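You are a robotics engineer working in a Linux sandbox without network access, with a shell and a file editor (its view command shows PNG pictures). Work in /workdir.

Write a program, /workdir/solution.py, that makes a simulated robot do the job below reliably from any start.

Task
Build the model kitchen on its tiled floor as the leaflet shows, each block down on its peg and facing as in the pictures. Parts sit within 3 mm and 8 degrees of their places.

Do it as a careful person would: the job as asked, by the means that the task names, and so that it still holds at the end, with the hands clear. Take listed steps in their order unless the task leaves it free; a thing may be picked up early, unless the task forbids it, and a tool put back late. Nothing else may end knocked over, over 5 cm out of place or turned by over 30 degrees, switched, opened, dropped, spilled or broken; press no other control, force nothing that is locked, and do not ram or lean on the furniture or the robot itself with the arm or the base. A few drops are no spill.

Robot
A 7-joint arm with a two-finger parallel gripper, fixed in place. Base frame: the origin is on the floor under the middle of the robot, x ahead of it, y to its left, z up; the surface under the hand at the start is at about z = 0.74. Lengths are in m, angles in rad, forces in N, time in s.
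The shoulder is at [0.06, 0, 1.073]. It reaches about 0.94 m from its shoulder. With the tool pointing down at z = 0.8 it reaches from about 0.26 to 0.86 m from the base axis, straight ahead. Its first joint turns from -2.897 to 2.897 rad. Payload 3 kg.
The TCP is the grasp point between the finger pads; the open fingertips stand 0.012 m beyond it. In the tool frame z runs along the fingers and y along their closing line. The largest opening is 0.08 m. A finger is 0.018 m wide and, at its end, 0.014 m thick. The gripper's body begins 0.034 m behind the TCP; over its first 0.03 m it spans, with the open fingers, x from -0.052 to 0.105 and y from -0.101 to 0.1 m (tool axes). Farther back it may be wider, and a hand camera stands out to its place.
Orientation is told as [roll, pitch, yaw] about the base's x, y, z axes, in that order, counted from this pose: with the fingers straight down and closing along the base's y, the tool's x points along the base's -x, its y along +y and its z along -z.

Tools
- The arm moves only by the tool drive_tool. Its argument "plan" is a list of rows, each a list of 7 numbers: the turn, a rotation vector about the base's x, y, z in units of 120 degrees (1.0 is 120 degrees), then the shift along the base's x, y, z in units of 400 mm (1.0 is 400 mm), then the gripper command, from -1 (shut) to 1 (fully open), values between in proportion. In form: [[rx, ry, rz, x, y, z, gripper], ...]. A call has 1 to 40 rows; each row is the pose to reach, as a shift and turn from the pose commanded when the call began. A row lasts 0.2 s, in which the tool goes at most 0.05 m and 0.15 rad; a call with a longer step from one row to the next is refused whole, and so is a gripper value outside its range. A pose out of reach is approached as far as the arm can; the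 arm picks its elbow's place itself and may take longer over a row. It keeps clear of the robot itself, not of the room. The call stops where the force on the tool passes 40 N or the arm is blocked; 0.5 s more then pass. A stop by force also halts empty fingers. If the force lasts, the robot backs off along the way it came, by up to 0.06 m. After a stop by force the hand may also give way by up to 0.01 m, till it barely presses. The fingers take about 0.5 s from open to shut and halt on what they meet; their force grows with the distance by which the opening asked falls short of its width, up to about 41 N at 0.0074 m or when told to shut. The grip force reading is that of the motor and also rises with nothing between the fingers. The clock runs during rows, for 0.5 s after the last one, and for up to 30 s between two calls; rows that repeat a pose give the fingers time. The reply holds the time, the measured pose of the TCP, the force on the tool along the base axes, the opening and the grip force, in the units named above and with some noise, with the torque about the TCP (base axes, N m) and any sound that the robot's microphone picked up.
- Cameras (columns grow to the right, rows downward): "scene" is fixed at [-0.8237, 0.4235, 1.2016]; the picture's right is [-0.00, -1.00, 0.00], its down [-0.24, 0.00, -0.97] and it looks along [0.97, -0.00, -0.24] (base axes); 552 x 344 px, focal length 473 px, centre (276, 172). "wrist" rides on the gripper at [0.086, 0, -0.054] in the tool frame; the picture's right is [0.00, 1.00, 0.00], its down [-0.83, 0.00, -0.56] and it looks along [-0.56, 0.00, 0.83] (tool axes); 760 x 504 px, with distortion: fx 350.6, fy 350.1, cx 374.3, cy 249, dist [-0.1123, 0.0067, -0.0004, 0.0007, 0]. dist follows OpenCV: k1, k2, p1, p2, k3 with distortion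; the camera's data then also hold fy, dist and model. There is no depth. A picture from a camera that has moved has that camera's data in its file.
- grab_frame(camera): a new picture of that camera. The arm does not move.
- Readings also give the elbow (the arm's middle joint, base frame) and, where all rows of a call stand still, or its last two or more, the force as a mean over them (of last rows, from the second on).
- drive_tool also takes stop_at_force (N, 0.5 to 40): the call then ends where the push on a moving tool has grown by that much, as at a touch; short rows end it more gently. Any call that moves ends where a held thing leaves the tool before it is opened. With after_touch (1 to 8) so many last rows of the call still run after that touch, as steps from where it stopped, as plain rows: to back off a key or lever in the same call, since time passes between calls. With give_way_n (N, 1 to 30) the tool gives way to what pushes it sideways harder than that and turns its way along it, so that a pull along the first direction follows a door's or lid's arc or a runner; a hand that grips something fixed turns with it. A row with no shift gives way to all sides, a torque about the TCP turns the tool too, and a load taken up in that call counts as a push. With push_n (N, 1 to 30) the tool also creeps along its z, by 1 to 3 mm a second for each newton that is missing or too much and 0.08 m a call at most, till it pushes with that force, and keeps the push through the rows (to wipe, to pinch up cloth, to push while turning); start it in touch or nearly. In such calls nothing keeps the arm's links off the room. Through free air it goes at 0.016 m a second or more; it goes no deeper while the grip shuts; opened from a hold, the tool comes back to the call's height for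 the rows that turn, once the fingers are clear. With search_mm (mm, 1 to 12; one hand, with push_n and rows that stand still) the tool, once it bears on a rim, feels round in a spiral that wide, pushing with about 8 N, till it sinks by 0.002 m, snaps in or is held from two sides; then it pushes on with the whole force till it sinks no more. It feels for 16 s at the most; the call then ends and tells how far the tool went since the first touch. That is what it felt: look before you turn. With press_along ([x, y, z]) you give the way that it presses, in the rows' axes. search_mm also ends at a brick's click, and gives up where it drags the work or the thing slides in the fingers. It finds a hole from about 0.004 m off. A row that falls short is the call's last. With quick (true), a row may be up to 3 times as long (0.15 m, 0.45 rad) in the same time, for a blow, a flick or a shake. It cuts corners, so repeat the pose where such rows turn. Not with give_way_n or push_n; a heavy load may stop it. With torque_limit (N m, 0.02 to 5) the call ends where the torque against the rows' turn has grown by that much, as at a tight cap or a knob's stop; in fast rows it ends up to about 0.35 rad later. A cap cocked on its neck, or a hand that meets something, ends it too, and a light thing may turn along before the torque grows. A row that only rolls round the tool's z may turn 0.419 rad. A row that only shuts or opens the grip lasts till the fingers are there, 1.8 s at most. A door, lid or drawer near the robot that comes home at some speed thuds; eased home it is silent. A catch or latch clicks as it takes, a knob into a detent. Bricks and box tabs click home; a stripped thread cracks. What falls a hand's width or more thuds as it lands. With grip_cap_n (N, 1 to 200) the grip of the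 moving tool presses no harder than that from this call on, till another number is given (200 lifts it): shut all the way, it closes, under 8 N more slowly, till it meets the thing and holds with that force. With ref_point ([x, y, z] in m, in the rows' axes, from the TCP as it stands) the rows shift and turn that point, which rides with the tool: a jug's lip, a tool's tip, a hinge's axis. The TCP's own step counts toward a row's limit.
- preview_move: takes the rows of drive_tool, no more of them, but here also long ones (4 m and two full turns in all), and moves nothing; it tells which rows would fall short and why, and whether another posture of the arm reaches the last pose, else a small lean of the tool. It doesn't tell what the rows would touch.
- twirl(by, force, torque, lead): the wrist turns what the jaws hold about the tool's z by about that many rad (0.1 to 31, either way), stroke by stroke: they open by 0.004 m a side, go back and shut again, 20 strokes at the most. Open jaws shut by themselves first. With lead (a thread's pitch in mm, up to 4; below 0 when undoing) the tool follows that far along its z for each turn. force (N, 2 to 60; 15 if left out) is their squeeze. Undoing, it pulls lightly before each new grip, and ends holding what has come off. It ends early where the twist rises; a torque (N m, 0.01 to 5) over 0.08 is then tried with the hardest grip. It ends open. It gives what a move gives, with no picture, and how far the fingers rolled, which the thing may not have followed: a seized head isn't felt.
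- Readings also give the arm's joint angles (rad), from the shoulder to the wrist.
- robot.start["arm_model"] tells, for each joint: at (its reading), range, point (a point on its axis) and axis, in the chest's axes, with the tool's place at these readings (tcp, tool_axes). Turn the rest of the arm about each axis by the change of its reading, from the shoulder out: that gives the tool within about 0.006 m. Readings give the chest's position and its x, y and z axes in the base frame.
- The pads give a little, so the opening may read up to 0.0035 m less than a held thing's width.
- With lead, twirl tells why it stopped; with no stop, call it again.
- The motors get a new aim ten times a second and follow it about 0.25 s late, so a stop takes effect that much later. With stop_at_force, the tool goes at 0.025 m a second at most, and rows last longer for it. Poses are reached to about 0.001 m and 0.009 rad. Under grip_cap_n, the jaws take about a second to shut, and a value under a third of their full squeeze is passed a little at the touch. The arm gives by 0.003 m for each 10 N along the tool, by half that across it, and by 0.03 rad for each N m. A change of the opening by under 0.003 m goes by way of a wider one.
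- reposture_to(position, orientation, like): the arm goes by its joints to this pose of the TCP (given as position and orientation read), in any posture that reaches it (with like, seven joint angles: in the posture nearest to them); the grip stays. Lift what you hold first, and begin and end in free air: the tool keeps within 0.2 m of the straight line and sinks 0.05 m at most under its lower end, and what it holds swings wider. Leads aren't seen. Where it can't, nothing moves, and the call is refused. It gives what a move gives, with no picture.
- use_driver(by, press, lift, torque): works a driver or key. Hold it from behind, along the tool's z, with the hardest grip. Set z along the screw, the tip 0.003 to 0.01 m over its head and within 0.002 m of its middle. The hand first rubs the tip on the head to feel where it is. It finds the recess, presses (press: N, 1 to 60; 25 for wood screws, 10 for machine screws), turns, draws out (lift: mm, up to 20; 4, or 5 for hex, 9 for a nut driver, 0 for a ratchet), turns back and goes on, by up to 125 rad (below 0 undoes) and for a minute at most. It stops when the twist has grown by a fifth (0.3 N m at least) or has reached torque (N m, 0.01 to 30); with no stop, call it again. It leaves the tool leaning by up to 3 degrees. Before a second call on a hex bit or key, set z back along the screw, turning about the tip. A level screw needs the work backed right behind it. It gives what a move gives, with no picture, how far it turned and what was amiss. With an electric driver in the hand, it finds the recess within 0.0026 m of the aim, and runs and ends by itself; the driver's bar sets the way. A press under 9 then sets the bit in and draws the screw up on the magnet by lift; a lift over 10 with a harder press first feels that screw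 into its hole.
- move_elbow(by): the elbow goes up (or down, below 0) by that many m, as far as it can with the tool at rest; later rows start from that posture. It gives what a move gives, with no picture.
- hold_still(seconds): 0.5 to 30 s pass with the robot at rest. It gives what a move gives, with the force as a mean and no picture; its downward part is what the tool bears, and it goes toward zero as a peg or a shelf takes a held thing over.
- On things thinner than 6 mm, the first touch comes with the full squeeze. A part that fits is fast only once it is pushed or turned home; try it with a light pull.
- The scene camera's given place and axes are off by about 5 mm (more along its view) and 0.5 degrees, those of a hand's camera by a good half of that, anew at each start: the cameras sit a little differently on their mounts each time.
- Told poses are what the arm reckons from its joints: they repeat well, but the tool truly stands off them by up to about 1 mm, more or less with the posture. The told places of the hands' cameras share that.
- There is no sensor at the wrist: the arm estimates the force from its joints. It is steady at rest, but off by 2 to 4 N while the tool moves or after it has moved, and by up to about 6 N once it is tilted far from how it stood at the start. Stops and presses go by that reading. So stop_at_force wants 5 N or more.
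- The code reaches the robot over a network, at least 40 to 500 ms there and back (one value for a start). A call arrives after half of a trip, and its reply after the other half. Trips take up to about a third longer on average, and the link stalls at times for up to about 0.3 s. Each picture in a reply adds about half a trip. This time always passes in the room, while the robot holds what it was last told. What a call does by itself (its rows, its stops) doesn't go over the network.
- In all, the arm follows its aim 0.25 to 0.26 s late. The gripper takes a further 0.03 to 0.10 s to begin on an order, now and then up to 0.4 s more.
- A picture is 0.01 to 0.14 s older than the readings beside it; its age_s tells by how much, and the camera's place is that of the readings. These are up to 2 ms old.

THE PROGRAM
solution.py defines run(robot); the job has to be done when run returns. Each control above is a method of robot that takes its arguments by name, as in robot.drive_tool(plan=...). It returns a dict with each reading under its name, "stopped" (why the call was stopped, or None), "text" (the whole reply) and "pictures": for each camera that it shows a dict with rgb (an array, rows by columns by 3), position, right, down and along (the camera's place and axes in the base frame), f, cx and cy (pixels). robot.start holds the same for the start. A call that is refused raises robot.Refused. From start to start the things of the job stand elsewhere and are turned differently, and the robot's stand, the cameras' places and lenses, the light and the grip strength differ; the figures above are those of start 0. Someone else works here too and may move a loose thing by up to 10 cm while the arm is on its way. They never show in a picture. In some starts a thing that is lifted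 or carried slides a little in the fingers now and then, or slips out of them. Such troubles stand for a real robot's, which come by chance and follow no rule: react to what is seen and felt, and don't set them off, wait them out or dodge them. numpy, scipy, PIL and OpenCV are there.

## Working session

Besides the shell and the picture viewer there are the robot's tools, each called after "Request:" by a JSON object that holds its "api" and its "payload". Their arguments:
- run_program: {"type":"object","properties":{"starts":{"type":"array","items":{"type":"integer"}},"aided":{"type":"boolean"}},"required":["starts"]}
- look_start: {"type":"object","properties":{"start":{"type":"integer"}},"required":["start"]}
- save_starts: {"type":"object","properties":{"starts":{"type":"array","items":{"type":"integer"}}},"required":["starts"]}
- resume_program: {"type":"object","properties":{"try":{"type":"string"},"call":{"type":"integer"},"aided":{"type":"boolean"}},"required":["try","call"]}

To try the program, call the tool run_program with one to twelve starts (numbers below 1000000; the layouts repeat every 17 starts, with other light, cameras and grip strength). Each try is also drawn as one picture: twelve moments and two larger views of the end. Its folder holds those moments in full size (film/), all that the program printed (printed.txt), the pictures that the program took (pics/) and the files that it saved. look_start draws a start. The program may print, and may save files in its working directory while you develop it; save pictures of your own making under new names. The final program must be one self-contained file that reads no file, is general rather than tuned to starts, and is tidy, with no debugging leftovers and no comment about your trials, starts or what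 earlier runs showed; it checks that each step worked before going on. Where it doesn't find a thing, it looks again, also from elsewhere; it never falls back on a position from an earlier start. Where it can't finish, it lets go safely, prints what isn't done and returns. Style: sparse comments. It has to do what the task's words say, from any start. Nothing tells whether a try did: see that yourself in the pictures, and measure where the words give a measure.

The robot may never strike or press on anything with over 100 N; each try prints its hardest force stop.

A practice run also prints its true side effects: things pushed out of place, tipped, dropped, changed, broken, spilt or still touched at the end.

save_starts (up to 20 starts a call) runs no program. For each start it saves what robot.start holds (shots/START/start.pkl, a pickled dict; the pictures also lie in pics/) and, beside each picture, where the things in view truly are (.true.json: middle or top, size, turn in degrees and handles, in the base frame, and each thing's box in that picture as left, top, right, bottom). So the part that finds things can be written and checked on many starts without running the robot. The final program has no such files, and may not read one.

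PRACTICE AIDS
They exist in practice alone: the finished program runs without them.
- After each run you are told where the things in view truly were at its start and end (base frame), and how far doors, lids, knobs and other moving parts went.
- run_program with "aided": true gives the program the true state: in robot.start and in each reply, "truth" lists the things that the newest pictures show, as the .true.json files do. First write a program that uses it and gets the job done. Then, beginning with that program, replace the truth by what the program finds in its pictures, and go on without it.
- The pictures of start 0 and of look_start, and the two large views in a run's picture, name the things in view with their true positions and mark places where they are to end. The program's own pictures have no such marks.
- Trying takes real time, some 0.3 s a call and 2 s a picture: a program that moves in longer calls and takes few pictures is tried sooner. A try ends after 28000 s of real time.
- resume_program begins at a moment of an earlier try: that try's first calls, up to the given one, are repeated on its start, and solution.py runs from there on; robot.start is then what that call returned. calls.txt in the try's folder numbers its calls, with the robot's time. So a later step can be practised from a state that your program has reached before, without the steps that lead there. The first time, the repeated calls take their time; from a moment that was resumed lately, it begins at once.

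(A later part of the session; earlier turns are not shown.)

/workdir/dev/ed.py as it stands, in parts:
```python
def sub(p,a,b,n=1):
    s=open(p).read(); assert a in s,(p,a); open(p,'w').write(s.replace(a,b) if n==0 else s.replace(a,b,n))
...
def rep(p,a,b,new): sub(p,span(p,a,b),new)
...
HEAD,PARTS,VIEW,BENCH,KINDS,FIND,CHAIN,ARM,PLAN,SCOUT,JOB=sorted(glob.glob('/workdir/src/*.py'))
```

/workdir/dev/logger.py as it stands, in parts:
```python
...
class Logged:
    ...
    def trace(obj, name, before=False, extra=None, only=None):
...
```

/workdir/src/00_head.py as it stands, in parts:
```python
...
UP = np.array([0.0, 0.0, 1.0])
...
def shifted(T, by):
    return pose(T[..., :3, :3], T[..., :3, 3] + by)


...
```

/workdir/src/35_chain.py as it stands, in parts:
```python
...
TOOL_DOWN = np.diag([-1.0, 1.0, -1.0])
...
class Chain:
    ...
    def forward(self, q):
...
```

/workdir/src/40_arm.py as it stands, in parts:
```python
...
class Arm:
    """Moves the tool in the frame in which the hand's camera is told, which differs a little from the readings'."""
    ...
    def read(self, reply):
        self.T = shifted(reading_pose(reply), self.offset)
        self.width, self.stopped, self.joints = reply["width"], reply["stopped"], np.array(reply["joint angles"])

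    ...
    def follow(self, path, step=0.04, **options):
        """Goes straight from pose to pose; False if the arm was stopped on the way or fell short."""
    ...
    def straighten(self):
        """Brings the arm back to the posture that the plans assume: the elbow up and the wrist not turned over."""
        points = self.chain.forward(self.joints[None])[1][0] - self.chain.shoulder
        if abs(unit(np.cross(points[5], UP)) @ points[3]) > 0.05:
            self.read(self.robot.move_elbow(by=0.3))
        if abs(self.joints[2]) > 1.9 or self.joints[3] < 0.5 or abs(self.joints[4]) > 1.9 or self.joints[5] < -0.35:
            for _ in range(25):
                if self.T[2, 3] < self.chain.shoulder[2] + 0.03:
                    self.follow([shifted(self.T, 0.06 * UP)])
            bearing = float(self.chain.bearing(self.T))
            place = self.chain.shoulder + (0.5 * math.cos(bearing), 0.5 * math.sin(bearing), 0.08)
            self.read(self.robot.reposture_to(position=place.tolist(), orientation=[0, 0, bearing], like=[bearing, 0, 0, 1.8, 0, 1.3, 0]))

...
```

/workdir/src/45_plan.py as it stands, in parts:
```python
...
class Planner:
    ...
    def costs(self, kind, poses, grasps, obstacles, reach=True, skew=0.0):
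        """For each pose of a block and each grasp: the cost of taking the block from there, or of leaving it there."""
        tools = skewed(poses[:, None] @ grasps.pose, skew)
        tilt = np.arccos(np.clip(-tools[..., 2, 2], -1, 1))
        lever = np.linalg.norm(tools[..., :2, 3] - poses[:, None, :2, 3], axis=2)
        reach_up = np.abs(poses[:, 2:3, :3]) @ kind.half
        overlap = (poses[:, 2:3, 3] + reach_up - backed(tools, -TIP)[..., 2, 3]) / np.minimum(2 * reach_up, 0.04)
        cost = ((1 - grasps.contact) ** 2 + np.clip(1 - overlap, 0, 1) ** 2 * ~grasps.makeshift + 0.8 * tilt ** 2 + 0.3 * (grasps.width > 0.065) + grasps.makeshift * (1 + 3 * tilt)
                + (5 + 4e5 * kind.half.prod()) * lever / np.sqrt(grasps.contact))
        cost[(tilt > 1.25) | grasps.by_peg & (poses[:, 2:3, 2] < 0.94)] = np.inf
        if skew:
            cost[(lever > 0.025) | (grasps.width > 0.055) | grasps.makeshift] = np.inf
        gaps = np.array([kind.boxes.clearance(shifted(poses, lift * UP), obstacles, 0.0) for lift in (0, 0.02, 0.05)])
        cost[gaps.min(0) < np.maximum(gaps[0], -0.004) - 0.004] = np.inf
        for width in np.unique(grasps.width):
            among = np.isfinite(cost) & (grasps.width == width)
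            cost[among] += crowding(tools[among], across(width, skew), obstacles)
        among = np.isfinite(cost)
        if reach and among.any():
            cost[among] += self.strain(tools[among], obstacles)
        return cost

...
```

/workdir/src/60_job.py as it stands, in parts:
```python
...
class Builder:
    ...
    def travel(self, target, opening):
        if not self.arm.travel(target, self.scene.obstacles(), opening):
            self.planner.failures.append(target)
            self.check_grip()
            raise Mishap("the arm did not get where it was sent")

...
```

```bash
cd /workdir; cat src/50_scout.py
```

```text
# ---------------------------------------------------------------- looking

WHOLE_BENCH = (-0.72, -0.24), (0.78, 0.42)
SURVEY = (((0.08, 0.02, 0.3), (0.3, 0.08), 1.3), ((0.22, 0.14, 0.35), (0.24, 0.18), 0), ((0.44, 0.14, 0.35), (0.45, 0.18), 0),
          ((0.6, 0.0, 0.33), (0.42, 0.06), -1.2), ((0.44, -0.17, 0.33), (0.46, 0.0), 0), ((0.22, -0.19, 0.33), (0.24, -0.02), 0))
FACES = list(itertools.product(range(3), (-1, 1)))


class Scout:
    """Takes the pictures that keep the scene up to date. `amiss` lists the spots that want a new look."""

    def __init__(self, arm, scene):
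        self.arm, self.scene, self.amiss, self.surveys = arm, scene, [], 0

    def keep_high(self, level):
        """Keeps the hand above the tallest block, wherever that may stand."""
        arm = self.arm
        self.scene.unknown = Boxes(pose(p=(0, 0, level)), (2, 2, 0.15))
        lowest = apply(arm.T, hand(arm.grip).corners())[:, 2].min()
        if lowest < level + 0.17:
            arm.follow([shifted(arm.T, (level + 0.17 - lowest) * UP)])
        arm.grip = WIDEST

    def look_from_any(self, poses):
        """A picture from the first of these poses that the arm can get to, or None."""
        arm, obstacles = self.arm, self.scene.obstacles()
        slack, gap = arm.room(poses, obstacles)
        for T in poses[(slack > 0.1) & (gap > 0) & (hand(WIDEST).clearance(poses, obstacles) > 0.018)][:8]:
            if arm.travel(T, obstacles, WIDEST):
                return arm.look()
        return None

    def look_from(self, frame, eye, target, bearing):
        """A picture from as near to the wanted place as the arm can get."""
        arm, eye, target = self.arm, apply(frame, eye), apply(frame, target)
        pull, swing, rise = grid(np.arange(-0.06, 0.25, 0.02), np.arange(-1.2, 1.3, 0.3), (0, 0.025, 0.05)).reshape(-1, 3).T
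        eyes = eye + pull[:, None] * unit((arm.chain.shoulder - eye) * (1, 1, 0)) + rise[:, None] * UP
        poses = arm.aimed(eyes, target, heading(frame) + bearing + swing)
        return self.look_from_any(poses[np.argsort(np.abs(pull) + 0.06 * np.abs(swing) + rise)]) or arm.look()

    def find_bench(self):
        arm, scene = self.arm, self.scene
        level, bearing = BENCH_HEIGHT - TABLE_LEVEL, arm.chain.bearing(arm.T)
        self.keep_high(level + MAT_LEVEL)
        for swing in (0, -0.5, 0.5, -1.0, 1.0, -1.5, 1.5):
            frame = pose(turn_z(np.clip(bearing + swing, -1.7, 1.7)), (*arm.chain.shoulder[:2], level))
            floor, clarity = find_floor(self.look_from(frame, (0.40, 0, 0.42), (0.49, 0, 0), 0), level)
            if clarity > 0.15:
                break
        else:
            raise Unfinished("the tiled floor was not found")
        facing = floor @ pose(turn_z(math.pi * (floor[:3, 1] @ (floor[:3, 3] - arm.chain.shoulder) < 0)))
        views = [self.look_from(facing, eye, (0, 0, 0), bearing) for eye, bearing in
                 (((0.17, 0, 0.27), math.pi), ((-0.17, 0, 0.27), 0), ((0, -0.05, 0.28), math.pi / 2), ((0, -0.16, 0.24), math.pi / 2))]
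        floor, mount = calibrate(views, floor)
        arm.adopt(views, mount, floor_grey(views, floor))
        scene.bench = bench = Bench(views, floor, arm.chain.shoulder)
        views.append(self.look_from(bench.frame, (0, 0.0, 0.3), (0, 0.29, 0.08), math.pi / 2))
        bench.find_leaflet(views[3:])
        views += self.survey()
        bench.find_surroundings(views)
        self.update(views, *WHOLE_BENCH)
        if scene.missing():
            self.update(self.survey(), *WHOLE_BENCH)

    def survey(self):
        """Pictures of the whole bench, from other places each time."""
        frame = self.scene.bench.frame
        shift = 0.05 * min(self.surveys, 1) * np.array([math.cos(2.4 * self.surveys), math.sin(2.4 * self.surveys), 0])
        self.surveys += 1
        self.keep_high(frame[2, 3])
        views = [self.look_from(frame, shift + (0, 0.08, 0.33), (0, 0.13, 0), math.pi / 2)]
        for side, (eye, target, swing) in itertools.product((-1, 1), SURVEY):
            views.append(self.look_from(frame, shift + np.multiply(eye, (side, 1, 1)), (side * target[0], target[1], 0), math.pi / 2 - side * swing))
        return views

    def recover(self):
        """Looks round the spot where something is amiss, and over the whole bench if a block stays missing."""
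        frame, spot = self.scene.bench.frame, self.amiss[-1]
        x, y, _ = apply(inverse(frame), spot)
        self.keep_high(frame[2, 3])
        views = [self.look_from(frame, (x + dx, min(y + dy, 0.16), 0.3), (x, y, 0), math.pi / 2 + swing)
                 for dx, dy, swing in ((-0.16, 0, -1.0), (-0.06, -0.14, 0), (0.06, -0.14, 0), (0.16, 0, 1.0), (0, 0.07, 0))]
        self.amiss = [other for other in self.amiss if np.linalg.norm(other - spot) > 0.1]
        self.update(views, np.maximum((x - 0.24, y - 0.24), WHOLE_BENCH[0]), np.minimum((x + 0.24, y + 0.24), WHOLE_BENCH[1]))
        if self.scene.missing() and not self.amiss:
            self.update(self.survey(), *WHOLE_BENCH)

    def update(self, views, low, high):
        """Drops the blocks that are no longer where they were, and searches a part of the bench for the missing ones."""
        scene, bench = self.scene, self.scene.bench
        scene.parts = [part for part in scene.parts if not self.absent(part, views)]
        kinds = [kind for kind in scene.missing() if kind not in SMALL]
        found = Search(bench, views, low, high).find(kinds, scene.parts) if kinds else []
        scene.parts += found
        for part in found:
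            near = nearest_views(views, part.centre, 8)
            part.T = refit(part, near[:6], scene.occluders(part), bench)[0]
            orient(part, near, scene.occluders(part), close=False)
            part.views = near[1::-1]
        for kind in SMALL:
            if kind in scene.missing():
                spots = leftovers(bench, views, scene.parts, low, high, 0.012)
                fits = [find_small(kind, spot, bench, views, scene.parts) for spot in spots[:4]]
                scene.parts += [part for rating, part in sorted(fits, key=lambda pair: -pair[0])[:1] if rating > 0.95]
        scene.unknown = Boxes()

    def absent(self, part, views, held=Boxes()):
        outline, others = part.kind.outline, self.scene.occluders(part) + held
        views = nearest_views(views, part.centre, 3)
        share, amount = agreement(outline, fit(outline, part.T, views, others, (5, 3, 2), 1.5 * TIGHT), views, others)
        return amount > 0.15 * outline.size * len(views) and share < (0.2 if part.slot else 0.3)

    def lose(self, part, why):
        self.scene.parts.remove(part)
        self.amiss.append(part.centre)
        raise Mishap(f"the {part.kind.name} {why}")

    def watch(self, view, spot, held=Boxes()):
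        """Checks that the loose blocks round a spot are still where they were."""
        for part in self.scene.loose():
            if np.linalg.norm(part.centre - spot) < 0.16 and self.absent(part, [view], held):
                self.lose(part, "is no longer where it was")

    def track(self, part, view):
        """Refines a block's pose on a close picture."""
        outline, others, bench = part.kind.outline, self.scene.occluders(part), self.scene.bench
        if len(outline.visible(view, part.T, others)[0]) < 0.1 * outline.size:
            return
        T, share = refit(part, [view], others, bench)
        unmoved = agreement(outline, fit(outline, part.T, [view], others, (5, 3, 2), TIGHT), [view], others)[0]
        if max(share, unmoved) < 0.4:
            self.lose(part, "is not where it was")
        if share > unmoved + 0.1:
            part.T, part.views = T, []
        part.views = part.views[-2:] + [view]
        part.T = refit(part, part.views, others, bench)[0]

    def close_look(self, part, views):
        """A close picture of the faces that may be the block's front and have not been seen well, or None."""
        arm, kind, others = self.arm, part.kind, self.scene.occluders(part)
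        normals = np.array([sign * part.T[:3, axis] for axis, sign in FACES])
        points = np.array([apply(part.T, face_points(kind.half, axis, sign, (-0.7, 0, 0.7))) for axis, sign in FACES])

        def quality(eye):
            sight = eye - points.mean(1)
            shown = 1 - others.hide(eye, points.reshape(-1, 3)).reshape(6, -1).mean(1)
            return np.clip(((unit(sight) * normals).sum(1) - 0.22) / 0.3, 0, 1) * shown ** 2 / np.maximum(np.linalg.norm(sight, axis=1), 0.15)

        fronts = np.array([-(part.T @ Q)[:3, 1] for Q in [np.eye(4)] + part.rivals])
        wanted = np.where((normals @ fronts.T > 0.9).any(1), 1.0, 0.25) / (1 + 0.6 * sum(quality(view.eye) for view in views))
        away, elevation, azimuth = grid((0.15, 0.19, 0.24, 0.3), np.radians((26, 36, 48, 62)), np.arange(16) * math.pi / 8).reshape(-1, 3).T
        eyes = part.centre - away[:, None] * np.column_stack([np.cos(elevation) * np.cos(azimuth), np.cos(elevation) * np.sin(azimuth), -np.sin(elevation)])
        poses = arm.aimed(eyes, part.centre, azimuth)
        gains = np.array([quality(eye) @ wanted for eye in eyes]) * (1 - 0.04 * np.abs(arm.chain.split(poses)[0] - arm.chain.split(arm.T)[0]))
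        for view in views:
            gains *= np.minimum(np.linalg.norm(eyes - view.eye, axis=1) / 0.1, 1)
        return self.look_from_any(poses[np.argsort(-gains)][:(gains > 0).sum()])

    def inspect(self, part):
        """Takes close pictures of a block until it is plain how it lies, or no further picture helps."""
        scene, views = self.scene, []
        part.inspections += 1
        while len(views) < 6:
            view = self.close_look(part, views)
            if view is None:
                break
            views.append(view)
            others = scene.occluders(part)
            if part.kind not in SMALL or len(views) > 3:
                self.track(part, view)
                orient(part, [view], others, close=True)
            elif len(views) == 3:
                part.T, share = refind_small(part, scene.bench, views, [other for other in scene.parts if other is not part])
                if share < 0.35:
                    self.lose(part, "is not where it was")
                part.ways, part.views = Part(part.kind, part.T).ways, list(views)
                orient(part, views, others, close=True)
            else:
                continue
            if not part.rivals:
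                break
        part.inspected = True

    def locate(self, slot, view, hiding):
        """A slot's pose as one picture shows it, by the kitchen round it and by the block below."""
        scene, floor = self.scene, self.scene.bench.floor
        others = hiding + solids(scene.loose())
        outline = Outline(FLOOR + solids(scene.built()).moved(inverse(floor)), 0.003, TILE_LINES)
        outline = outline.near(slot.T[:3, 3] - slot.kind.half * UP, 0.13)
        seen = fit(outline, floor, [view], others, (7, 5, 3, 2), np.repeat([0.0015, 0.005], 3))
        share, amount = agreement(outline, seen, [view], others)
        if share < 0.25 and amount > 60:
            self.amiss.append(floor[:3, 3])
            raise Mishap("the kitchen is not where it was")
        if slot.on is None:
            return seen @ slot.T
        others += solids(part for part in scene.built() if part.slot is not slot.on)
        below = fit(slot.on.kind.outline, seen @ slot.on.T, [view], others, (3, 2, 2), np.array([3e-4, 3e-4, 1e-4, 1e-3, 1e-3, 0.01]))
        return below @ inverse(slot.on.T) @ slot.T

    def aligned(self, slot, view):
        """The picture with its camera's place corrected, so that it shows the slot just where the scene has it."""
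        return view.within(self.locate(slot, view, Boxes()) @ inverse(self.scene.place(slot)))

    def misfit(self, part, views):
        """A block's pose on or round its peg, how well the pictures bear that out, and how far its edges are off."""
        kind, others = part.kind, self.scene.occluders(part)
        in_sight = agreement(kind.marked, part.T, views, others)[1] + 1

        def rated(T, play):
            T = fit(kind.marked, T, views, others, (8, 5, 3, 2), play)
            share, amount = agreement(kind.marked, T, views, others)
            return share * min(1.0, 1.1 * amount / in_sight), T

        share, T = rated(part.T, np.repeat([0.001, 0.02], 3))
        if share < 0.7:
            lean = min(0.2, 0.003 / kind.half[:2].min())
            steps = np.random.default_rng(0).normal((0, 0, 0.003, 0, 0, 0), (0.003, 0.003, 0.0015, lean, lean, 0.1), (80, 6))
            other = max((rated(twisted(part.T, step, part.centre), SNUG) for step in steps), key=lambda pair: pair[0])
            share, T = other if other[0] > share + 0.1 else (share, T)
        seen = kind.marked.points[np.concatenate([kind.marked.visible(view, T, others)[0] for view in views])]
        return T, share, np.linalg.norm(apply(T, seen) - apply(part.T, seen), axis=1).max(initial=0)

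    def verify(self, part, slot, views):
        """Checks that a block sits in its slot, on closer pictures if these leave doubt."""
        scene, views = self.scene, [self.aligned(slot, view) for view in views]
        part.T = min(scene.place(slot) @ part.kind.likenesses, key=lambda T: angle_between(T, part.T))
        for looks in range(3):
            T, share, off = self.misfit(part, views)
            view = self.close_look(part, views) if looks < 2 and (share < 0.55 or off > 0.0028) else None
            if view is None:
                break
            views = views[:3 if looks else 1] + [self.aligned(slot, view)]
        if share > 0.35 and off < 0.0035:
            part.slot = slot
            return
        scene.unseat(part)
        if share <= 0.35:
            self.lose(part, "has left its place")
        part.T = T
        raise Mishap(f"the {part.kind.name} does not sit right")

    def check_kitchen(self):
        """Looks over the finished kitchen; True if the uppermost blocks, and so all, are still in their places."""
        scene = self.scene
        self.keep_high(scene.bench.frame[2, 3])
        views = [self.look_from(scene.bench.floor, (x, -0.13, 0.27), (0.2 * x, 0.02, 0.05), math.pi / 2 + 4 * x) for x in (0, -0.13, 0.13)]
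        scene.unknown = Boxes()
        for part in scene.built():
            if not scene.others(part).contain(apply(part.T, (part.kind.half + 0.007)[None] * UP))[0]:
                self.verify(part, part.slot, views)
        return True
```

```bash
cd /workdir; cat src/60_job.py; cat dev/logger.py; cat dev/ed.py dev/build.sh
```

```text
# ---------------------------------------------------------------- the job

HOVER, ABOVE_PEG = 0.018, 0.009
IN_HAND, SLID = np.array([[0.0005, 0.0005, 0.001, 0.004, 0.02, 0.004], [0.0015, 0.0005, 0.004, 0.004, 0.08, 0.004]])


class Builder:
    """`held` is the block in the hand, and `hold` its pose in the tool's frame."""

    def __init__(self, robot):
        self.arm, self.scene = Arm(robot), Scene()
        self.scout, self.planner = Scout(self.arm, self.scene), Planner(self.arm, self.scene)
        self.held, self.hold, self.grasp, self.deadlocks = None, None, None, 0

    def build(self):
        self.scout.find_bench()
        mishaps = 0
        for _ in range(250):
            try:
                if self.held:
                    self.set_down()
                elif self.scout.amiss:
                    self.scout.recover()
                elif self.scene.open_slots():
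                    self.advance(self.scene.open_slots()[0])
                elif self.scout.check_kitchen():
                    return
            except Mishap as mishap:
                print(f"Trying again: {mishap}.")
                mishaps += 1
                if mishaps > 25:
                    break
                self.back_off()
        raise Unfinished("too much went wrong")

    def advance(self, slot):
        """Inspects a block or moves one, whichever is next needed to fill the slot."""
        scene, planner = self.scene, self.planner
        if not any(part.kind is slot.kind for part in scene.loose()):
            if self.scout.surveys > 5:
                raise Unfinished(f"the {slot.kind.name} was not found")
            return self.scout.update(self.scout.survey(), *WHOLE_BENCH)
        move = planner.rescue()
        for part in sorted((part for part in scene.loose() if part.kind is slot.kind), key=lambda part: distance(part.T, scene.place(slot))):
            if not move and not part.inspected:
                return self.scout.inspect(part)
            if not move and part.rivals and part.inspections < 2:
                move = planner.aside(part, part.boxes.grown(0.03))
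            move = move or planner.towards(part, slot)
        if not move:
            self.deadlocks += 1
            if self.deadlocks > 4:
                raise Unfinished(f"no way was found to bring the {slot.kind.name} to its place")
            planner.failures.clear()
            self.scout.lose(part, "seems out of reach as it lies")
        if not move.part.inspected:
            return self.scout.inspect(move.part)
        self.take(move.part, move.grasp)
        self.put(move.goal, move.slot)

    def travel(self, target, opening):
        if not self.arm.travel(target, self.scene.obstacles(), opening):
            self.planner.failures.append(target)
            self.check_grip()
            raise Mishap("the arm did not get where it was sent")

    def opening(self, tool, width, obstacles, most):
        """As wide an opening round a block as the things beside it allow."""
        poses = backed(tool, np.array([0, 0.02, 0.04])[:, None])
        openings = np.minimum(width + np.arange(2 * FINGER_TRAVEL, most + MM, 0.002), WIDEST)
        gaps = np.array([fingers(opening).clearance(poses, obstacles).min() for opening in openings])
        return openings[np.flatnonzero(gaps >= np.minimum(gaps[0] - 0.0003, (openings - width) / 2))[-1]]

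    def take(self, part, grasp):
        arm, scene = self.arm, self.scene
        planned, widest = skewed(part.T @ grasp.pose, part.skew), across(grasp.width, part.skew)
        opening = self.opening(planned, widest, scene.obstacles(part), 0.012 if grasp.by_peg else 0.022)
        self.travel(backed(planned, STAND_OFF), opening)
        view = arm.look()
        self.scout.track(part, view)
        self.scout.watch(view, part.centre)
        tool = skewed(part.T @ grasp.pose, part.skew)
        if distance(tool, planned) > 0.006 or angle_between(tool, planned) > 0.12:
            raise Mishap(f"the {part.kind.name} lies otherwise than it seemed")
        ground = fingers(opening).clearance(tool[None], scene.bench.fixtures())[0]
        tool = shifted(tool, (0.003 if grasp.by_peg else np.clip(0.0012 - ground, 0, 0.002)) * UP)
        arm.follow([backed(tool, STAND_OFF - 0.005)])
        if not (arm.creep(backed(tool, 0.004), 0.004) and arm.creep(tool, 0.002)) or grasp.by_peg and not arm.touch(0.012):
            self.planner.failures.append(tool)
            arm.follow([backed(arm.T, STAND_OFF)], 0.01)
            self.scout.lose(part, "could not be reached")
        arm.set_grip(0.0)
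        felt = grasp.width if grasp.makeshift or part.skew else min(2 * part.kind.half, key=lambda side: abs(side - 0.0004 - arm.width))
        if not max(grasp.width - 0.004, 0.001) < arm.width < widest + 0.002 or abs(felt - grasp.width) > MM:
            arm.set_grip(opening)
            arm.follow([backed(arm.T, STAND_OFF)], 0.01)
            self.scout.lose(part, "was not gripped as planned")
        scene.parts.remove(part)
        part.moves, part.views = part.moves + 1, []
        self.held, self.hold, self.grasp = part, inverse(grasp.pose), grasp
        if not part.skew:
            actual = inverse(arm.T) @ part.T
            pitch = turn_vector(actual[:3, :3] @ grasp.pose[:3, :3]) * (0, 1, 0)
            self.hold = twisted(self.hold, np.r_[(actual - self.hold)[:3, 3] * (1, 0, 1), pitch], self.hold[:3, 3])
        arm.follow([shifted(arm.T, (0.012 if grasp.by_peg else 0.025) * UP)], 0.008)
        self.check_hold(loose=bool(part.skew or grasp.makeshift))
        if not grasp.makeshift and arm.load[:1].contain(PAD).mean() < 0.4 * grasp.contact and arm.touch(0.035):
            self.release(arm.T @ self.hold, None)
            raise Mishap(f"the {part.kind.name} slid too far in the fingers")

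    def check_grip(self):
        arm, part = self.arm, self.held
        if part and arm.width < max(self.grasp.width - 0.0055, 0.001):
            self.held, arm.load = None, Boxes()
            self.scout.amiss.append(apply(arm.T, self.hold[:3, 3]))
            raise Mishap(f"the {part.kind.name} slipped out of the fingers")

    def check_hold(self, loose=False):
        """Measures how the block sits in the fingers, where it may have slid down. Returns the picture."""
        self.check_grip()
        arm, view, kind = self.arm, self.arm.look(), self.held.kind
        tool = view.told @ inverse(arm.camera)
        level = tool @ pose(turn([0, math.atan2(tool[2, 0], tool[2, 2]), 0]))
        before, pads = inverse(level) @ tool @ self.hold, apply(inverse(level) @ tool, PAD)
        views, others = [view.within(level)], self.scene.others().grown(0.001).moved(inverse(level))
        in_sight = agreement(kind.marked, before, views, others)[1] + 1

        def rated(T, reaches, play):
            T = fit(kind.marked, T, views, others, reaches, SNUG if loose else play)
            share, amount = agreement(kind.marked, T, views, others)
            x, _, z = (T - before)[:3, 3]
            doubt = min(20 * math.hypot(x, max(z, 0)), 0.12) + 0.25 * angle_between(T, before) + (not kind.boxes.moved(T).contain(pads).any())
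            return share * min(1.0, 1.1 * amount / in_sight) - doubt, T

        share, T = rated(before, (8, 5, 3, 2), IN_HAND)
        least = share + 0.06
        for enough, xs, drops, angles in ((0.85, (-3, 0, 3), range(0, 31, 3), [0]), (0.6, range(-12, 13, 4), range(0, 31, 5), np.arange(-3, 4) / 5)):
            for step in grid(np.multiply(xs, MM), [0], np.multiply(drops, -MM), [0], angles, [0]).reshape(-1, 6) if share < enough and in_sight > 30 else ():
                other = rated(twisted(before, step, np.zeros(3)), (12, 8, 5, 3, 2), SLID)
                share, T = other if other[0] > max(share, least) else (share, T)
        self.hold, self.share = inverse(tool) @ level @ T, share
        arm.load = self.held.kind.boxes.moved(self.hold)
        return view

    def hover_pose(self, goal):
        """A tool pose a little above the goal, and aside from it where that gives more room."""
        shape, obstacles, tool = self.arm.shape(), self.scene.obstacles(), goal @ inverse(self.hold)
        offsets = grid((-12, -6, -3, 0, 3, 6, 12), (-24, -12, 0, 12, 24), [0]).reshape(-1, 3) * MM @ goal[:3, :3].T

        def gaps(shifts, cap):
            return shape.clearance(shifted(tool, shifts.reshape(-1, 3)), obstacles, cap).reshape(len(offsets), -1).min(1)

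        coming = gaps(offsets[:, None] + np.outer((HOVER, 0.04, 0.08, 0.14), UP), 0.01)
        sliding = gaps(offsets[:, None] * np.array([0.35, 0.7, 1])[:, None] + ABOVE_PEG * UP, 0.003)
        return shifted(tool, offsets[np.argmax(coming + 3 * sliding - 0.15 * np.linalg.norm(offsets, axis=1))] + HOVER * UP)

    def put(self, goal, slot, leeway=0.006):
        """Takes the block to a slot or a free place, where it may come to bear `leeway` higher than expected."""
        arm, scene, part = self.arm, self.scene, self.held
        for attempt in range(4):
            if attempt:
                arm.follow([shifted(arm.T, ABOVE_PEG * UP), self.hover_pose(goal)], 0.005)
            else:
                self.travel(self.hover_pose(goal), 0.0)
            view = self.check_hold()
            self.scout.watch(view, goal[:3, 3], arm.load.moved(arm.T))
            if slot:
                places = self.scout.locate(slot, view, arm.load.moved(arm.T)) @ part.kind.likenesses
                goal = min(places, key=lambda T: angle_between(T, goal))
            height = self.lower(goal, feel=slot is not None and attempt > 1)
            if abs(height) < 0.0028 if slot else height < leeway:
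                return self.release(goal, slot)
            if not slot:
                scene.unknown += part.kind.body.moved(goal).grown(0.01)
                self.scout.amiss.append(goal[:3, 3])
                break
        self.planner.failures.append(goal @ self.grasp.pose)
        raise Mishap(f"the {part.kind.name} did not go down")

    def lower(self, goal, feel):
        """Lowers the block until it bears, and tells how far above the goal that is."""
        arm, tool = self.arm, goal @ inverse(self.hold)
        above = shifted(tool, ABOVE_PEG * UP)
        aside = (apply(arm.T, self.hold[:3, 3]) - goal[:3, 3]) * (1, 1, 0)
        if arm.creep(shifted(above, aside), 0.003) and arm.creep(above, 0.003):
            arm.settle(above, apply(self.hold, -self.held.kind.half * UP))
            for _ in range(3):
                before = arm.T[2, 3]
                touched = arm.touch(before - tool[2, 3] + 0.015)
                if not touched or arm.T[2, 3] < tool[2, 3] + 0.0012 or arm.T[2, 3] > before - 0.0004:
                    break
            if feel and arm.T[2, 3] > tool[2, 3] + 0.0025:
                arm.feel_for_hole()
        self.check_grip()
        return arm.T[2, 3] - tool[2, 3]

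    def release(self, goal, slot):
        arm, scene, part = self.arm, self.scene, self.held
        part.T, part.inspected = goal, not part.rivals
        arm.set_grip(self.opening(arm.T, arm.width, scene.obstacles(), 0.012))
        self.held, arm.load = None, Boxes()
        scene.parts.append(part)
        arm.follow([backed(arm.T, 0.01), backed(arm.T, STAND_OFF)], 0.012)
        view = arm.look()
        if slot:
            self.scout.verify(part, slot, [view])
        else:
            self.scout.track(part, view)

    def set_down(self):
        """Puts the block in the hand on any free place."""
        arm, part = self.arm, self.held
        self.check_hold()
        part.T = arm.T @ self.hold
        grasps = np.rec.array([(inverse(self.hold), self.grasp.width, self.grasp.contact, False, False)], GRASP)
        move = self.planner.shifting(part, grasps, np.zeros(1), self.scene.kitchen())
        if not np.isfinite(move.cost):
            grasps.pose[0] = self.grasp.pose
            move = self.planner.shifting(part, grasps, np.zeros(1), self.scene.kitchen())
        if not np.isfinite(move.cost):
            raise Unfinished(f"no free place was found for the {part.kind.name}")
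        self.put(move.goal, None, HOVER - 0.003)

    def back_off(self):
        self.arm.creep(shifted(self.arm.T, 0.03 * UP), 0.005)

    def leave(self):
        """Lets go of what is still held, where it bears on something, and takes the hand clear."""
        arm = self.arm
        if self.held:
            arm.touch(0.3)
            arm.set_grip(min(arm.width + 0.012, WIDEST))
            arm.follow([backed(arm.T, STAND_OFF)], 0.012)
        self.scout.keep_high(BENCH_HEIGHT + 0.06)


def run(robot):
    builder = Builder(robot)
    try:
        builder.build()
        print("The kitchen is built.")
    except (Unfinished, Mishap, robot.Refused) as reason:
        print(f"Stopped: {reason}. Not in place: {', '.join(slot.kind.name for slot in builder.scene.open_slots())}.")
    builder.leave()


import pickle, time, traceback
class Logged:
    def __init__(self, robot):
        self._r, self._n, self._f, self.pics = robot, 0, open('log.txt', 'w', buffering=1), 0
        self.start, self.Refused, self.t = robot.start, robot.Refused, 0
    def note(self, *a): print('#', *a, file=self._f)
    def __getattr__(self, name):
        def call(**k):
            r = getattr(self._r, name)(**k); self._n += 1; self.t = r.get('t', self.t)
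            o = {a: b for a, b in k.items() if a not in ('plan', 'camera')}
            if name == 'grab_frame': self.pics += 1; print(' ', self._n, 'pic', self.pics, file=self._f)
            elif 'position' in r:
                print(' ', self._n, f"t={r['t']:.0f} cpu={time.process_time():.0f} n={len(k.get('plan', ()))}", o or '', r['position'], 'w', r['width'], 'F', r['contact_force'], 'q', *[f'{q:.1f}' for q in r['joint angles']], str(r['stopped'] or '')[:75], str(r.get('sound') or r.get('sounds') or ''), file=self._f)
            return r
        return call
def _fmt(x, B):
    if isinstance(x, Part): return f'<{x.kind.name} {_fmt(x.T, B)} riv{len(x.rivals)}>'
    if isinstance(x, (Slot,)): return 'slot'
    if isinstance(x, Move): return f'Move({x.cost:.1f} {_fmt(x.part, B)} -> {_fmt(x.goal, B)} {"SLOT" if x.slot else "aside"})'
    if isinstance(x, np.record): return f'grasp(w{x.width*1000:.0f} c{x.contact:.2f}{" P" if x.by_peg else " H" if x.makeshift else ""} at{np.round(x.pose[:3,3]*1000)} z{np.round(x.pose[:3,2],2)} x{np.round(x.pose[:3,0],1)})'
    if isinstance(x, np.ndarray) and x.shape == (4, 4):
        L = inverse(B.scene.bench.floor) @ x if B.scene.bench else x
        return f'({L[0,3]*1000:.1f},{L[1,3]*1000:.1f},{L[2,3]*1000:.1f} y{math.degrees(heading(L)):.1f} t{math.degrees(math.acos(np.clip(L[2,2],-1,1))):.1f})'
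    if isinstance(x, tuple): return ' '.join(_fmt(y, B) for y in x)
    if isinstance(x, (float, np.floating)): return f'{x:.4f}'
    if isinstance(x, (View, list, Boxes)): return ''
    return str(x)
_run, _Builder = run, Builder
def run(robot):
    global Builder
    R = Logged(robot); B = _Builder(R); Builder = lambda robot: B; states = []
    if 'RESUME' in globals(): RESUME(B)
    def trace(obj, name, before=False, extra=None, only=None):
        f = getattr(obj, name)
        def g(*a, **k):
            if before: R.note(name, _fmt(a, B))
            try: r = f(*a, **k)
            except (Mishap, Unfinished) as e:
                if not getattr(e, 'told', 0): R.note('!!', name, e); e.told = 1
                raise
            if not before and (not only or only(r)): R.note(name, _fmt(a, B), '=>', _fmt(r, B), extra(*a) if extra else '')
            return r
        setattr(obj, name, g)
    def state():
        return dict(call=R._n, pic=R.pics, T=B.arm.T, width=B.arm.width, hold=B.hold, held=B.held and B.held.kind.name, floor=B.scene.bench and B.scene.bench.floor,
                    parts=[(p.kind.name, p.T, p.slot and B.scene.slots.index(p.slot), p.ways, p.inspected) for p in B.scene.parts])
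    look = B.arm.look
    def look2():
        v = look(); states.append(state()); v.number = R.pics
        d = (v.told @ inverse(B.arm.camera))[:3, 3] - B.arm.T[:3, 3]
        if B.scene.bench and np.abs(d).max() > 0.0005: R.note('creep', np.round(d * 1000, 1))
        return v
    B.arm.look = look2
    def holdinfo(*a):
        D = B.hold @ B.grasp.pose
        return f'share {B.share:.2f} d {np.round((B.hold[:3,3]-inverse(B.grasp.pose)[:3,3])*1000,1)} rot {np.round(np.degrees(turn_vector(D[:3,:3])),1)}'
    for n in ('take', 'put', 'set_down'): trace(B, n, True)
    for n in ('inspect', 'recover', 'check_kitchen'): trace(B.scout, n, True)
    trace(B, 'check_hold', extra=holdinfo); trace(B, 'lower', extra=lambda goal, *a: _fmt(B.arm.T @ B.hold, B)); trace(B, 'travel', only=lambda r: 0)
    trace(B.scout, 'update', extra=lambda *a: 'missing ' + str([k.name for k in B.scene.missing()]) + '\n# ' + '\n# '.join(_fmt(p, B) for p in B.scene.loose()))
    trace(B.scout, 'track', only=lambda r: 0); trace(B.scout, 'locate', only=lambda r: 0); trace(B.scout, 'misfit'); trace(B.scout, 'watch', only=lambda r: 0); trace(B.arm, 'route', only=lambda r: r is None)
    G = globals()
    for n in ('refit', 'find_small', 'refind_small'):
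        def w(f=G[n], n=n):
            def g(*a, **k):
                r = f(*a, **k)
                if not len(B.scene.unknown) or n == 'find_small': R.note('   ', n, _fmt(r, B))
                return r
            return g
        G[n] = w()
    o = G['orient']
    def o2(part, views, others, close):
        o(part, views, others, close)
        if close: R.note('    orient', part.kind.name, np.round(sorted([-x for x, Q in part.ways])[:5], 1))
    G['orient'] = o2
    ag = G['agreement']; last = [None]
    def ag2(*a, **k):
        last[0] = ag(*a, **k); return last[0]
    G['agreement'] = ag2
    trace(B.scout, 'absent', extra=lambda p, *a: f'{last[0][0]:.2f} {last[0][1]/len(p.kind.outline.points):.2f}', only=lambda r: r or last[0][0] < .45 and last[0][1] > 30)
    loc = B.scout.locate
    def loc2(*a):
        r = loc(*a)
        if last[0][0] < .55: R.note('    locate share', np.round(last[0], 2))
        return r
    B.scout.locate = loc2
    seen = collections.Counter(); back = B.back_off
    def back2():
        import sys
        key = str(sys.exc_info()[1]); seen[key] += 1
        if seen[key] > 4 or R.t > 3500: raise Unfinished('DEV abort')
        back()
    B.back_off = back2
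    try: _run(R)
    except Exception:
        R.note(traceback.format_exc()); print(traceback.format_exc()[-900:])
    finally:
        print(f't={R.t:.0f} cpu={time.process_time():.0f} pics={R.pics} open={len(B.scene.open_slots())}')
        b = B.scene.bench
        pickle.dump(dict(states=states, mount=B.arm.mount, camera=B.arm.camera, grey=B.arm.grey, offset=B.arm.offset,
                         bench=b and {k: (v.poses, v.halves) if isinstance(v, Boxes) else v for k, v in vars(b).items()}), open('log.pkl', 'wb'))
def sub(p,a,b,n=1):
    s=open(p).read(); assert a in s,(p,a); open(p,'w').write(s.replace(a,b) if n==0 else s.replace(a,b,n))
def span(p,a,b=None):
    s=open(p).read(); i=s.index(a); return s[i:s.index(b,i)] if b else s[i:]
def rep(p,a,b,new): sub(p,span(p,a,b),new)
import glob
HEAD,PARTS,VIEW,BENCH,KINDS,FIND,CHAIN,ARM,PLAN,SCOUT,JOB=sorted(glob.glob('/workdir/src/*.py'))
#!/bin/bash
cd /workdir; cat src/*.py $1 > solution.py; python3 -m py_compile solution.py
```

```bash
cd /workdir; cat > /tmp/ed1.py <<'EOF'
exec(open('/workdir/dev/ed.py').read())
rep(ARM, "        if abs(self.joints[2]) > 1.9 or", "    def travel(", '''        if abs(self.joints[2]) > 1.2 or self.joints[3] < 0.5 or abs(self.joints[4]) > 1.9 or self.joints[5] < -0.35:
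            self.follow([shifted(self.T, max(self.chain.shoulder[2] - 0.03 - self.T[2, 3], 0) * UP)])
            base, _, twist, *_, roll = self.joints
            if self.go_by_joints((base, 0, twist, 1.9, 0, 1.24, roll)):
                self.go_by_joints((np.clip(base + twist, -2.0, 2.0), 0, 0, 1.9, 0, 1.24, roll))

    def go_by_joints(self, goal):
        way = goal - self.joints
        hops = math.ceil(np.abs(way).max() / 0.9)
        for joints in self.joints + np.arange(1, hops + 1)[:, None] / hops * way:
            T = self.chain.forward(joints[None])[0][0]
            angles = Rotation.from_matrix(T[:3, :3] @ TOOL_DOWN).as_euler("xyz")
            try:
                self.read(self.robot.reposture_to(position=T[:3, 3].tolist(), orientation=angles.tolist(), like=joints.tolist()))
            except self.robot.Refused:
                return False
        return True

''')
sub(PLAN, '''        cost = ((1 - grasps.contact) ** 2 + np.clip(1 - overlap, 0, 1) ** 2 * ~grasps.makeshift + 0.8 * tilt ** 2 + 0.3 * (grasps.width > 0.065) + grasps.makeshift * (1 + 3 * tilt)
                + (5 + 4e5 * kind.half.prod()) * lever / np.sqrt(grasps.contact))
''', '''        cost = (1 - grasps.contact) ** 2 + np.where(grasps.makeshift, 1 + 3 * tilt, np.clip(1 - overlap, 0, 1) ** 2)
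        cost += 0.8 * tilt ** 2 + 0.3 * (grasps.width > 0.065) + (5 + 4e5 * kind.half.prod()) * lever / np.sqrt(grasps.contact)
''')
sub('/workdir/dev/logger.py', "trace(B.scout, 'misfit');", "trace(B.scout, 'misfit'); trace(B.scout, 'verify', only=lambda r: 0); trace(B.arm, 'go_by_joints');")
EOF
python3 /tmp/ed1.py; cat dev/all.sh; cat dev/plan.py; sed -n 55,75p runs/015_start37/calls.txt | cut -c1-200; grep -n -B8 -A6 "reposture\|Stopped\|Refused" runs/015_start37/log.txt | tail -30 | cut -c1-220; tail -5 runs/015_start37/log.txt | cut -c1-220
```

```text
#!/bin/bash
cd /workdir; (python3 $1 17 19 21 23 25 27 29 31 33 > /tmp/o1 2>&1 &  python3 $1 18 20 22 24 26 28 30 32 >/tmp/o2 2>&1; wait); sort -s -n -k1,1 /tmp/o1 /tmp/o2
exec(open('dev/det.py').read().split("if __name__")[0])
def scene_of(s):
    if not os.path.exists(f'/tmp/sc{s}.pkl'):
        sc,arm=scene_of0(s)
        pickle.dump(({k:(v.poses,v.halves) if isinstance(v,Boxes) else v for k,v in vars(sc.bench).items()},[(p.kind.name,p.T) for p in sc.parts]),open(f'/tmp/sc{s}.pkl','wb'))
    b,parts=pickle.load(open(f'/tmp/sc{s}.pkl','rb')); sc=Scene(); sc.bench=Bench.__new__(Bench)
    for k,v in b.items(): setattr(sc.bench,k,Boxes(*v) if isinstance(v,tuple) else v)
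    sc.parts=[Part(KINDS[n],T) for n,T in parts]
    class R: start=pickle.load(open(f'/workdir/shots/{s%17}/start.pkl','rb'))
    return sc,Arm(R)
def scene_of0(s):
    b,V=bench_of(s); sc=Scene(); sc.bench=b
    sc.parts=[Part(KINDS[n],T) for n,T in pickle.load(open(f'/tmp/ori{s}.pkl','rb'))]
    class R: start=pickle.load(open(f'/workdir/shots/{s%17}/start.pkl','rb'))
    for p in sc.parts:
        if p.kind is CUPBOARD:
            p.T=pose(turn_z(heading(p.T)),p.centre) if p.T[2,2]<.9 else p.T
        p.T=refit(p,nearest_views(V,p.centre,5),sc.occluders(p),b)[0]
    return sc,Arm(R)
def desc(sc,m):
    t0=m.part.T@m.grasp.pose; t1=m.goal@m.grasp.pose; f=apply(inverse(sc.bench.floor),m.goal[:3,3])*1000
    return f"{m.part.kind.name[:3]}{'' if m.slot else '>(%d,%d)'%tuple(f[:2])}{'P' if m.grasp.by_peg else 'H' if m.grasp.makeshift else ''}{'SKEW' if m.part.skew else ''}:{m.cost:.1f}/{math.degrees(math.acos(min(1,-t0[2,2]))):.0f}/{math.degrees(math.acos(min(1,-t1[2,2]))):.0f}"
if __name__=='__main__':
  for s in map(int,sys.argv[1:]):
    sc,arm=scene_of(s); P=Planner(arm,sc); t0=time.time(); o=[]; safe=set()
    for it in range(36):
        if not sc.open_slots(): break
        slot=sc.open_slots()[0]; m=None
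        m=P.rescue()
        if m: o.append('!')
        if not m:
            for p in sorted([p for p in sc.loose() if p.kind is slot.kind],key=lambda p:distance(p.T,sc.place(slot))-p.moves):
                m=P.towards(p,slot)
                if m: break
        if not m:
            g=grasps_of(p.kind); o.append(f'STUCK {slot.kind.name} r={np.linalg.norm((p.centre-arm.chain.shoulder)[:2]):.3f} {p.T[2]} {P.costs(p.kind,p.T[None],g,sc.obstacles(p),False).min()} {P.takings(p).min()}'); break
        o.append(desc(sc,m)) if (not m.slot or m.cost>3) else None
        G=m.grasp.pose; obs=sc.obstacles(m.part)
        m.part.T=skewed(m.part.T@G,m.part.skew)@inverse(G); a=backed(m.part.T@G,STAND_OFF)
        if arm.route(arm.T,a,hand(m.grasp.width+.006),sc.obstacles()) is None: o.append('NOROUTE1')
        if arm.route(shifted(m.part.T@G,.03*UP),shifted(m.goal@G,.018*UP),hand(m.grasp.width)+m.part.kind.boxes.moved(inverse(G)),obs) is None: o.append('NOROUTE2')
        arm.T=backed(m.goal@G,STAND_OFF)
        m.part.T,m.part.slot=(m.goal if m.slot else laid_flat(m.part.kind,m.goal,sc.bench)),m.slot; m.part.moves+=1
    print(s,f'{time.time()-t0:.0f}s',' '.join(o),flush=True)
55 146.4 s drive_tool
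56 147.4 s drive_tool
57 149.3 s drive_tool
58 149.4 s grab_frame
59 184.3 s drive_tool
60 184.4 s grab_frame
61 195.7 s drive_tool
62 195.9 s grab_frame
63 196.9 s drive_tool
64 200.2 s drive_tool
65 201.2 s drive_tool
66 202.7 s drive_tool
67 204.1 s drive_tool
68 204.2 s grab_frame
69 205.7 s move_elbow
70 206.7 s drive_tool
71 207.8 s drive_tool
72 208.8 s drive_tool
73 209.8 s drive_tool
74 210.9 s drive_tool
75 219.6 s drive_tool
  79 t=254 cpu=109 n=40 {'stop_at_force': 7} [0.1173, 0.3084, 0.8135] w 0.0399 F [0.1, 0.3, -0.6] q -0.3 -0.2 2.0 2.8 -0.6 0.6 -0.1  
  80 t=255 cpu=109 n=1 {'stop_at_force': 7} [0.1169, 0.3085, 0.8112] w 0.0399 F [1.6, 0.7, 0.7] q -0.3 -0.3 2.0 2.8 -0.6 0.5 -0.1  
  81 t=256 cpu=109 n=1  [0.1169, 0.3084, 0.8112] w 0.0518 F [1.8, 0.1, 1.5] q -0.3 -0.3 2.0 2.8 -0.6 0.5 -0.1  
  82 t=258 cpu=110 n=5  [0.0856, 0.3194, 0.8618] w 0.0518 F [1.8, -2.0, -0.8] q -0.2 0.2 1.8 2.8 -0.9 1.0 0.1  
  83 t=260 cpu=110 n=4  [0.0859, 0.3191, 0.9954] w 0.0518 F [2.4, 0.9, -1.1] q -0.4 0.7 2.3 2.7 -0.9 1.5 0.1  
```

```bash
cd /workdir; sed -n '/^  59 /,$p' runs/015_start37/log.txt | cut -c1-200 | head -40; cat > dev/e10.py <<'EOF'


def run(robot):
    arm = Arm(robot)
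    print('before', arm.joints, arm.T[:3, 3])
    call = robot.reposture_to
    go = arm.go_by_joints
    def traced(goal):
        r = go(goal); print(np.round(goal, 2), r, np.round(arm.joints, 2), np.round(arm.T[:3, 3], 3), arm.stopped); return r
    arm.go_by_joints = traced
    arm.grip = 0.0
    arm.straighten()
    print('after', arm.joints, arm.T[:3, 3], arm.width)
EOF
dev/build.sh dev/e10.py; (dev/all.sh dev/plan.py > /tmp/plan_out.txt 2>&1 &)
```

```text
  59 t=184 cpu=102 n=21  [0.1538, 0.3122, 0.8704] w 0.0795 F [0.6, 0.5, 1.1] q 0.9 -0.2 0.4 2.9 0.5 0.5 -2.3  
  60 pic 25
#     refit (-255.3,-143.2,5.4 y-0.2 t15.7) 0.7749
#     refit (-255.0,-142.9,5.8 y-0.0 t15.7) 0.7879
#     orient wide drawer [-0.  21.3 67.1 88.8]
# take <wide drawer (-255.0,-142.9,5.8 y-0.0 t15.6) riv0> grasp(w40 c1.00 at[ 0.  0. 16.] z[ 0.5   0.   -0.87] x[0.9 0.  0.5])
  61 t=196 cpu=109 n=19  [0.0861, 0.3196, 0.8359] w 0.0617 F [0.6, 1.1, -0.8] q 0.1 -0.3 1.7 2.8 -0.4 0.6 -0.2  
  62 pic 26
#     refit (-255.6,-142.4,6.3 y-0.4 t16.6) 0.8977
#     refit (-255.0,-142.9,5.9 y-0.2 t15.5) 0.7773
  63 t=197 cpu=109 n=1  [0.0883, 0.3194, 0.8326] w 0.0617 F [0.6, 2.1, 1.2] q 0.0 -0.3 1.7 2.8 -0.4 0.6 -0.2  
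  64 t=200 cpu=109 n=13 {'stop_at_force': 8} [0.1148, 0.3083, 0.7892] w 0.0617 F [1.4, -0.1, 1.9] q -0.3 -0.4 2.1 2.8 -0.3 0.4 -0.3  
  65 t=201 cpu=109 n=2 {'stop_at_force': 8} [0.1175, 0.3089, 0.7861] w 0.0617 F [0.1, 1.3, 1.2] q -0.3 -0.5 2.1 2.8 -0.3 0.4 -0.3  
  66 t=203 cpu=109 n=1  [0.118, 0.3085, 0.7862] w 0.0399 F [0.1, 0.5, 1.4] q -0.3 -0.5 2.1 2.8 -0.3 0.4 -0.3  
  67 t=204 cpu=109 n=4  [0.1177, 0.3078, 0.8114] w 0.0399 F [1.1, -0.3, -2.5] q -0.2 -0.4 1.9 2.8 -0.3 0.5 -0.3  
  68 pic 27
# check_hold  =>  share 0.72 d [-0.7  0.5 -0.2] rot [0.2 0.4 0.2]
# put (20.5,62.0,26.0 y0.0 t0.0) slot
  69 t=206 cpu=109 n=0 {'by': 0.3} [0.118, 0.3081, 0.8114] w 0.0399 F [0.4, 0.1, -1.0] q -0.4 -0.2 2.0 2.8 -0.7 0.6 -0.0  
  70 t=207 cpu=109 n=2  [0.118, 0.3083, 0.8712] w 0.0399 F [-0.5, 0.4, -0.8] q -0.4 0.3 2.0 2.8 -1.0 1.0 0.1  
  71 t=208 cpu=109 n=2  [0.1177, 0.3083, 0.9313] w 0.0399 F [1.3, -0.7, -1.4] q -0.5 0.6 2.1 2.8 -1.0 1.3 0.1  
  72 t=209 cpu=109 n=2  [0.1183, 0.3079, 0.992] w 0.0399 F [2.6, -0.3, -1.1] q -0.6 0.7 2.3 2.7 -0.9 1.5 0.0  
  73 t=210 cpu=109 n=2  [0.118, 0.3083, 1.0522] w 0.0399 F [1.6, -0.6, -2.0] q -0.6 0.8 2.4 2.6 -0.9 1.7 -0.1  
  74 t=211 cpu=109 n=2  [0.1172, 0.3084, 1.1116] w 0.0399 F [1.0, -0.1, -1.7] q -0.6 0.8 2.5 2.5 -0.8 1.8 -0.1  
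  75 t=220 cpu=109 n=40 {'stop_at_force': 7} [0.1176, 0.3088, 1.0517] w 0.0399 F [0.2, -0.3, 1.6] q -0.6 0.8 2.4 2.6 -0.9 1.7 -0.1  
  76 t=228 cpu=109 n=40 {'stop_at_force': 7} [0.117, 0.3078, 0.9926] w 0.0399 F [-0.3, 1.1, 1.8] q -0.6 0.7 2.3 2.7 -0.9 1.5 0.0  
  77 t=237 cpu=109 n=40 {'stop_at_force': 7} [0.1177, 0.3085, 0.9323] w 0.0399 F [0.4, 1.9, 1.1] q -0.5 0.6 2.1 2.8 -1.0 1.3 0.1  
  78 t=246 cpu=109 n=40 {'stop_at_force': 7} [0.1172, 0.3087, 0.8727] w 0.0399 F [1.2, 1.8, 0.0] q -0.4 0.3 1.9 2.8 -1.0 1.0 0.1  
  79 t=254 cpu=109 n=40 {'stop_at_force': 7} [0.1173, 0.3084, 0.8135] w 0.0399 F [0.1, 0.3, -0.6] q -0.3 -0.2 2.0 2.8 -0.6 0.6 -0.1  
  80 t=255 cpu=109 n=1 {'stop_at_force': 7} [0.1169, 0.3085, 0.8112] w 0.0399 F [1.6, 0.7, 0.7] q -0.3 -0.3 2.0 2.8 -0.6 0.5 -0.1  
  81 t=256 cpu=109 n=1  [0.1169, 0.3084, 0.8112] w 0.0518 F [1.8, 0.1, 1.5] q -0.3 -0.3 2.0 2.8 -0.6 0.5 -0.1  
  82 t=258 cpu=110 n=5  [0.0856, 0.3194, 0.8618] w 0.0518 F [1.8, -2.0, -0.8] q -0.2 0.2 1.8 2.8 -0.9 1.0 0.1  
  83 t=260 cpu=110 n=4  [0.0859, 0.3191, 0.9954] w 0.0518 F [2.4, 0.9, -1.1] q -0.4 0.7 2.3 2.7 -0.9 1.5 0.1  
```

Request:
{"api": "resume_program", "payload": {"try": "015_start37", "call": 68}}

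```text
start 37: the program ran to its end; ended at 208 s after 3 calls; force stops 0; side effects: model hob unit is still touched; picture: runs/018_start37/film.png
truly, at the start (base frame, m): model floor middle [0.402, 0.232, 0.76], turned -45.0 degrees; wide drawer block middle [0.12, 0.311, 0.773], turned -45.0 degrees; hob worktop block middle [0.086, 0.458, 0.758], turned -170.0 degrees; splashback block middle [0.163, 0.438, 0.77], turned 42.0 degrees; cooker hood block middle [0.173, 0.693, 0.751], turned 64.0 degrees; low drawer block middle [0.324, 0.641, 0.759], turned 155.0 degrees; double oven block middle [0.385, 0.584, 0.778], turned -180.0 degrees; top cupboard block middle [0.157, 0.503, 0.772], turned 104.0 degrees; tall larder block middle [0.711, 0.237, 0.813], turned -133.0 degrees; low drawer block middle [0.221, 0.357, 0.769], turned 67.0 degrees; coffee machine block middle [0.105, 0.646, 0.76], turned -27.0 degrees; top cupboard block middle [0.319, 0.448, 0.772], turned 137.0 degrees; tall larder block middle [0.84, 0.122, 0.813], turned 0.0 degrees; tall fridge block middle [0.73, 0.04, 0.823], turned -59.0 degrees; island unit block middle [0.629, -0.096, 0.778], turned 31.0 degrees; island unit block middle [0.627, 0.248, 0.778], turned -65.0 degrees
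truly, at the end (base frame, m): model floor middle [0.402, 0.232, 0.76], turned -45.0 degrees; wide drawer block middle [0.12, 0.311, 1.03], turned -45.0 degrees; hob worktop block middle [0.086, 0.458, 0.758], turned -170.0 degrees; splashback block middle [0.163, 0.438, 0.77], turned 42.0 degrees; cooker hood block middle [0.173, 0.693, 0.751], turned 64.0 degrees; low drawer block middle [0.324, 0.641, 0.759], turned 155.0 degrees; double oven block middle [0.385, 0.584, 0.778], turned -180.0 degrees; top cupboard block middle [0.157, 0.503, 0.772], turned 104.0 degrees; tall larder block middle [0.711, 0.237, 0.813], turned -133.0 degrees; low drawer block middle [0.221, 0.357, 0.769], turned 67.0 degrees; coffee machine block middle [0.105, 0.646, 0.76], turned -27.0 degrees; top cupboard block middle [0.319, 0.448, 0.772], turned 137.0 degrees; tall larder block middle [0.84, 0.122, 0.813], turned 0.0 degrees; tall fridge block middle [0.73, 0.04, 0.823], turned -59.0 degrees; island unit block middle [0.629, -0.096, 0.778], turned 31.0 degrees; island unit block middle [0.627, 0.248, 0.778], turned -65.0 degrees
before [-0.162 -0.384  1.871  2.841 -0.339  0.475 -0.278] [0.1176 0.3078 0.8113]
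[-0.61  0.    2.4   1.9   0.    1.24 -0.05] False [-0.61  0.77  2.4   2.65 -0.86  1.66 -0.05] [0.118 0.308 1.043] None
after [-0.613  0.77   2.4    2.653 -0.862  1.655 -0.051] [0.118  0.3085 1.0431] 0.0399
```

```bash
cd /workdir; cat > dev/e10.py <<'EOF'


def run(robot):
    arm = Arm(robot)
    arm.grip = 0.0
    arm.follow([shifted(arm.T, max(arm.chain.shoulder[2] - 0.03 - arm.T[2, 3], 0) * UP)])
    print('at', arm.joints, arm.T[:3, 3], 'fk', arm.chain.forward(arm.joints[None])[0][0][:3, 3])
    base, _, twist, *_, roll = arm.joints
    goal = np.array((base, 0, twist, 1.9, 0, 1.24, roll))
    q0 = arm.joints
    for f in (1, .7, .5, .3, .15):
        joints = q0 + f * (goal - q0)
        T = arm.chain.forward(joints[None])[0][0]
        angles = Rotation.from_matrix(T[:3, :3] @ TOOL_DOWN).as_euler("xyz")
        try:
            r = robot.reposture_to(position=T[:3, 3].tolist(), orientation=angles.tolist(), like=joints.tolist())
            print(f, 'ok', np.round(joints, 2), r['joint angles'], r['position'], r['text'][:300]); break
        except robot.Refused as e:
            print(f, np.round(joints, 2), np.round(T[:3, 3], 3), np.round(angles, 2), e)
EOF
dev/build.sh dev/e10.py
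```

```text
(no output)
```

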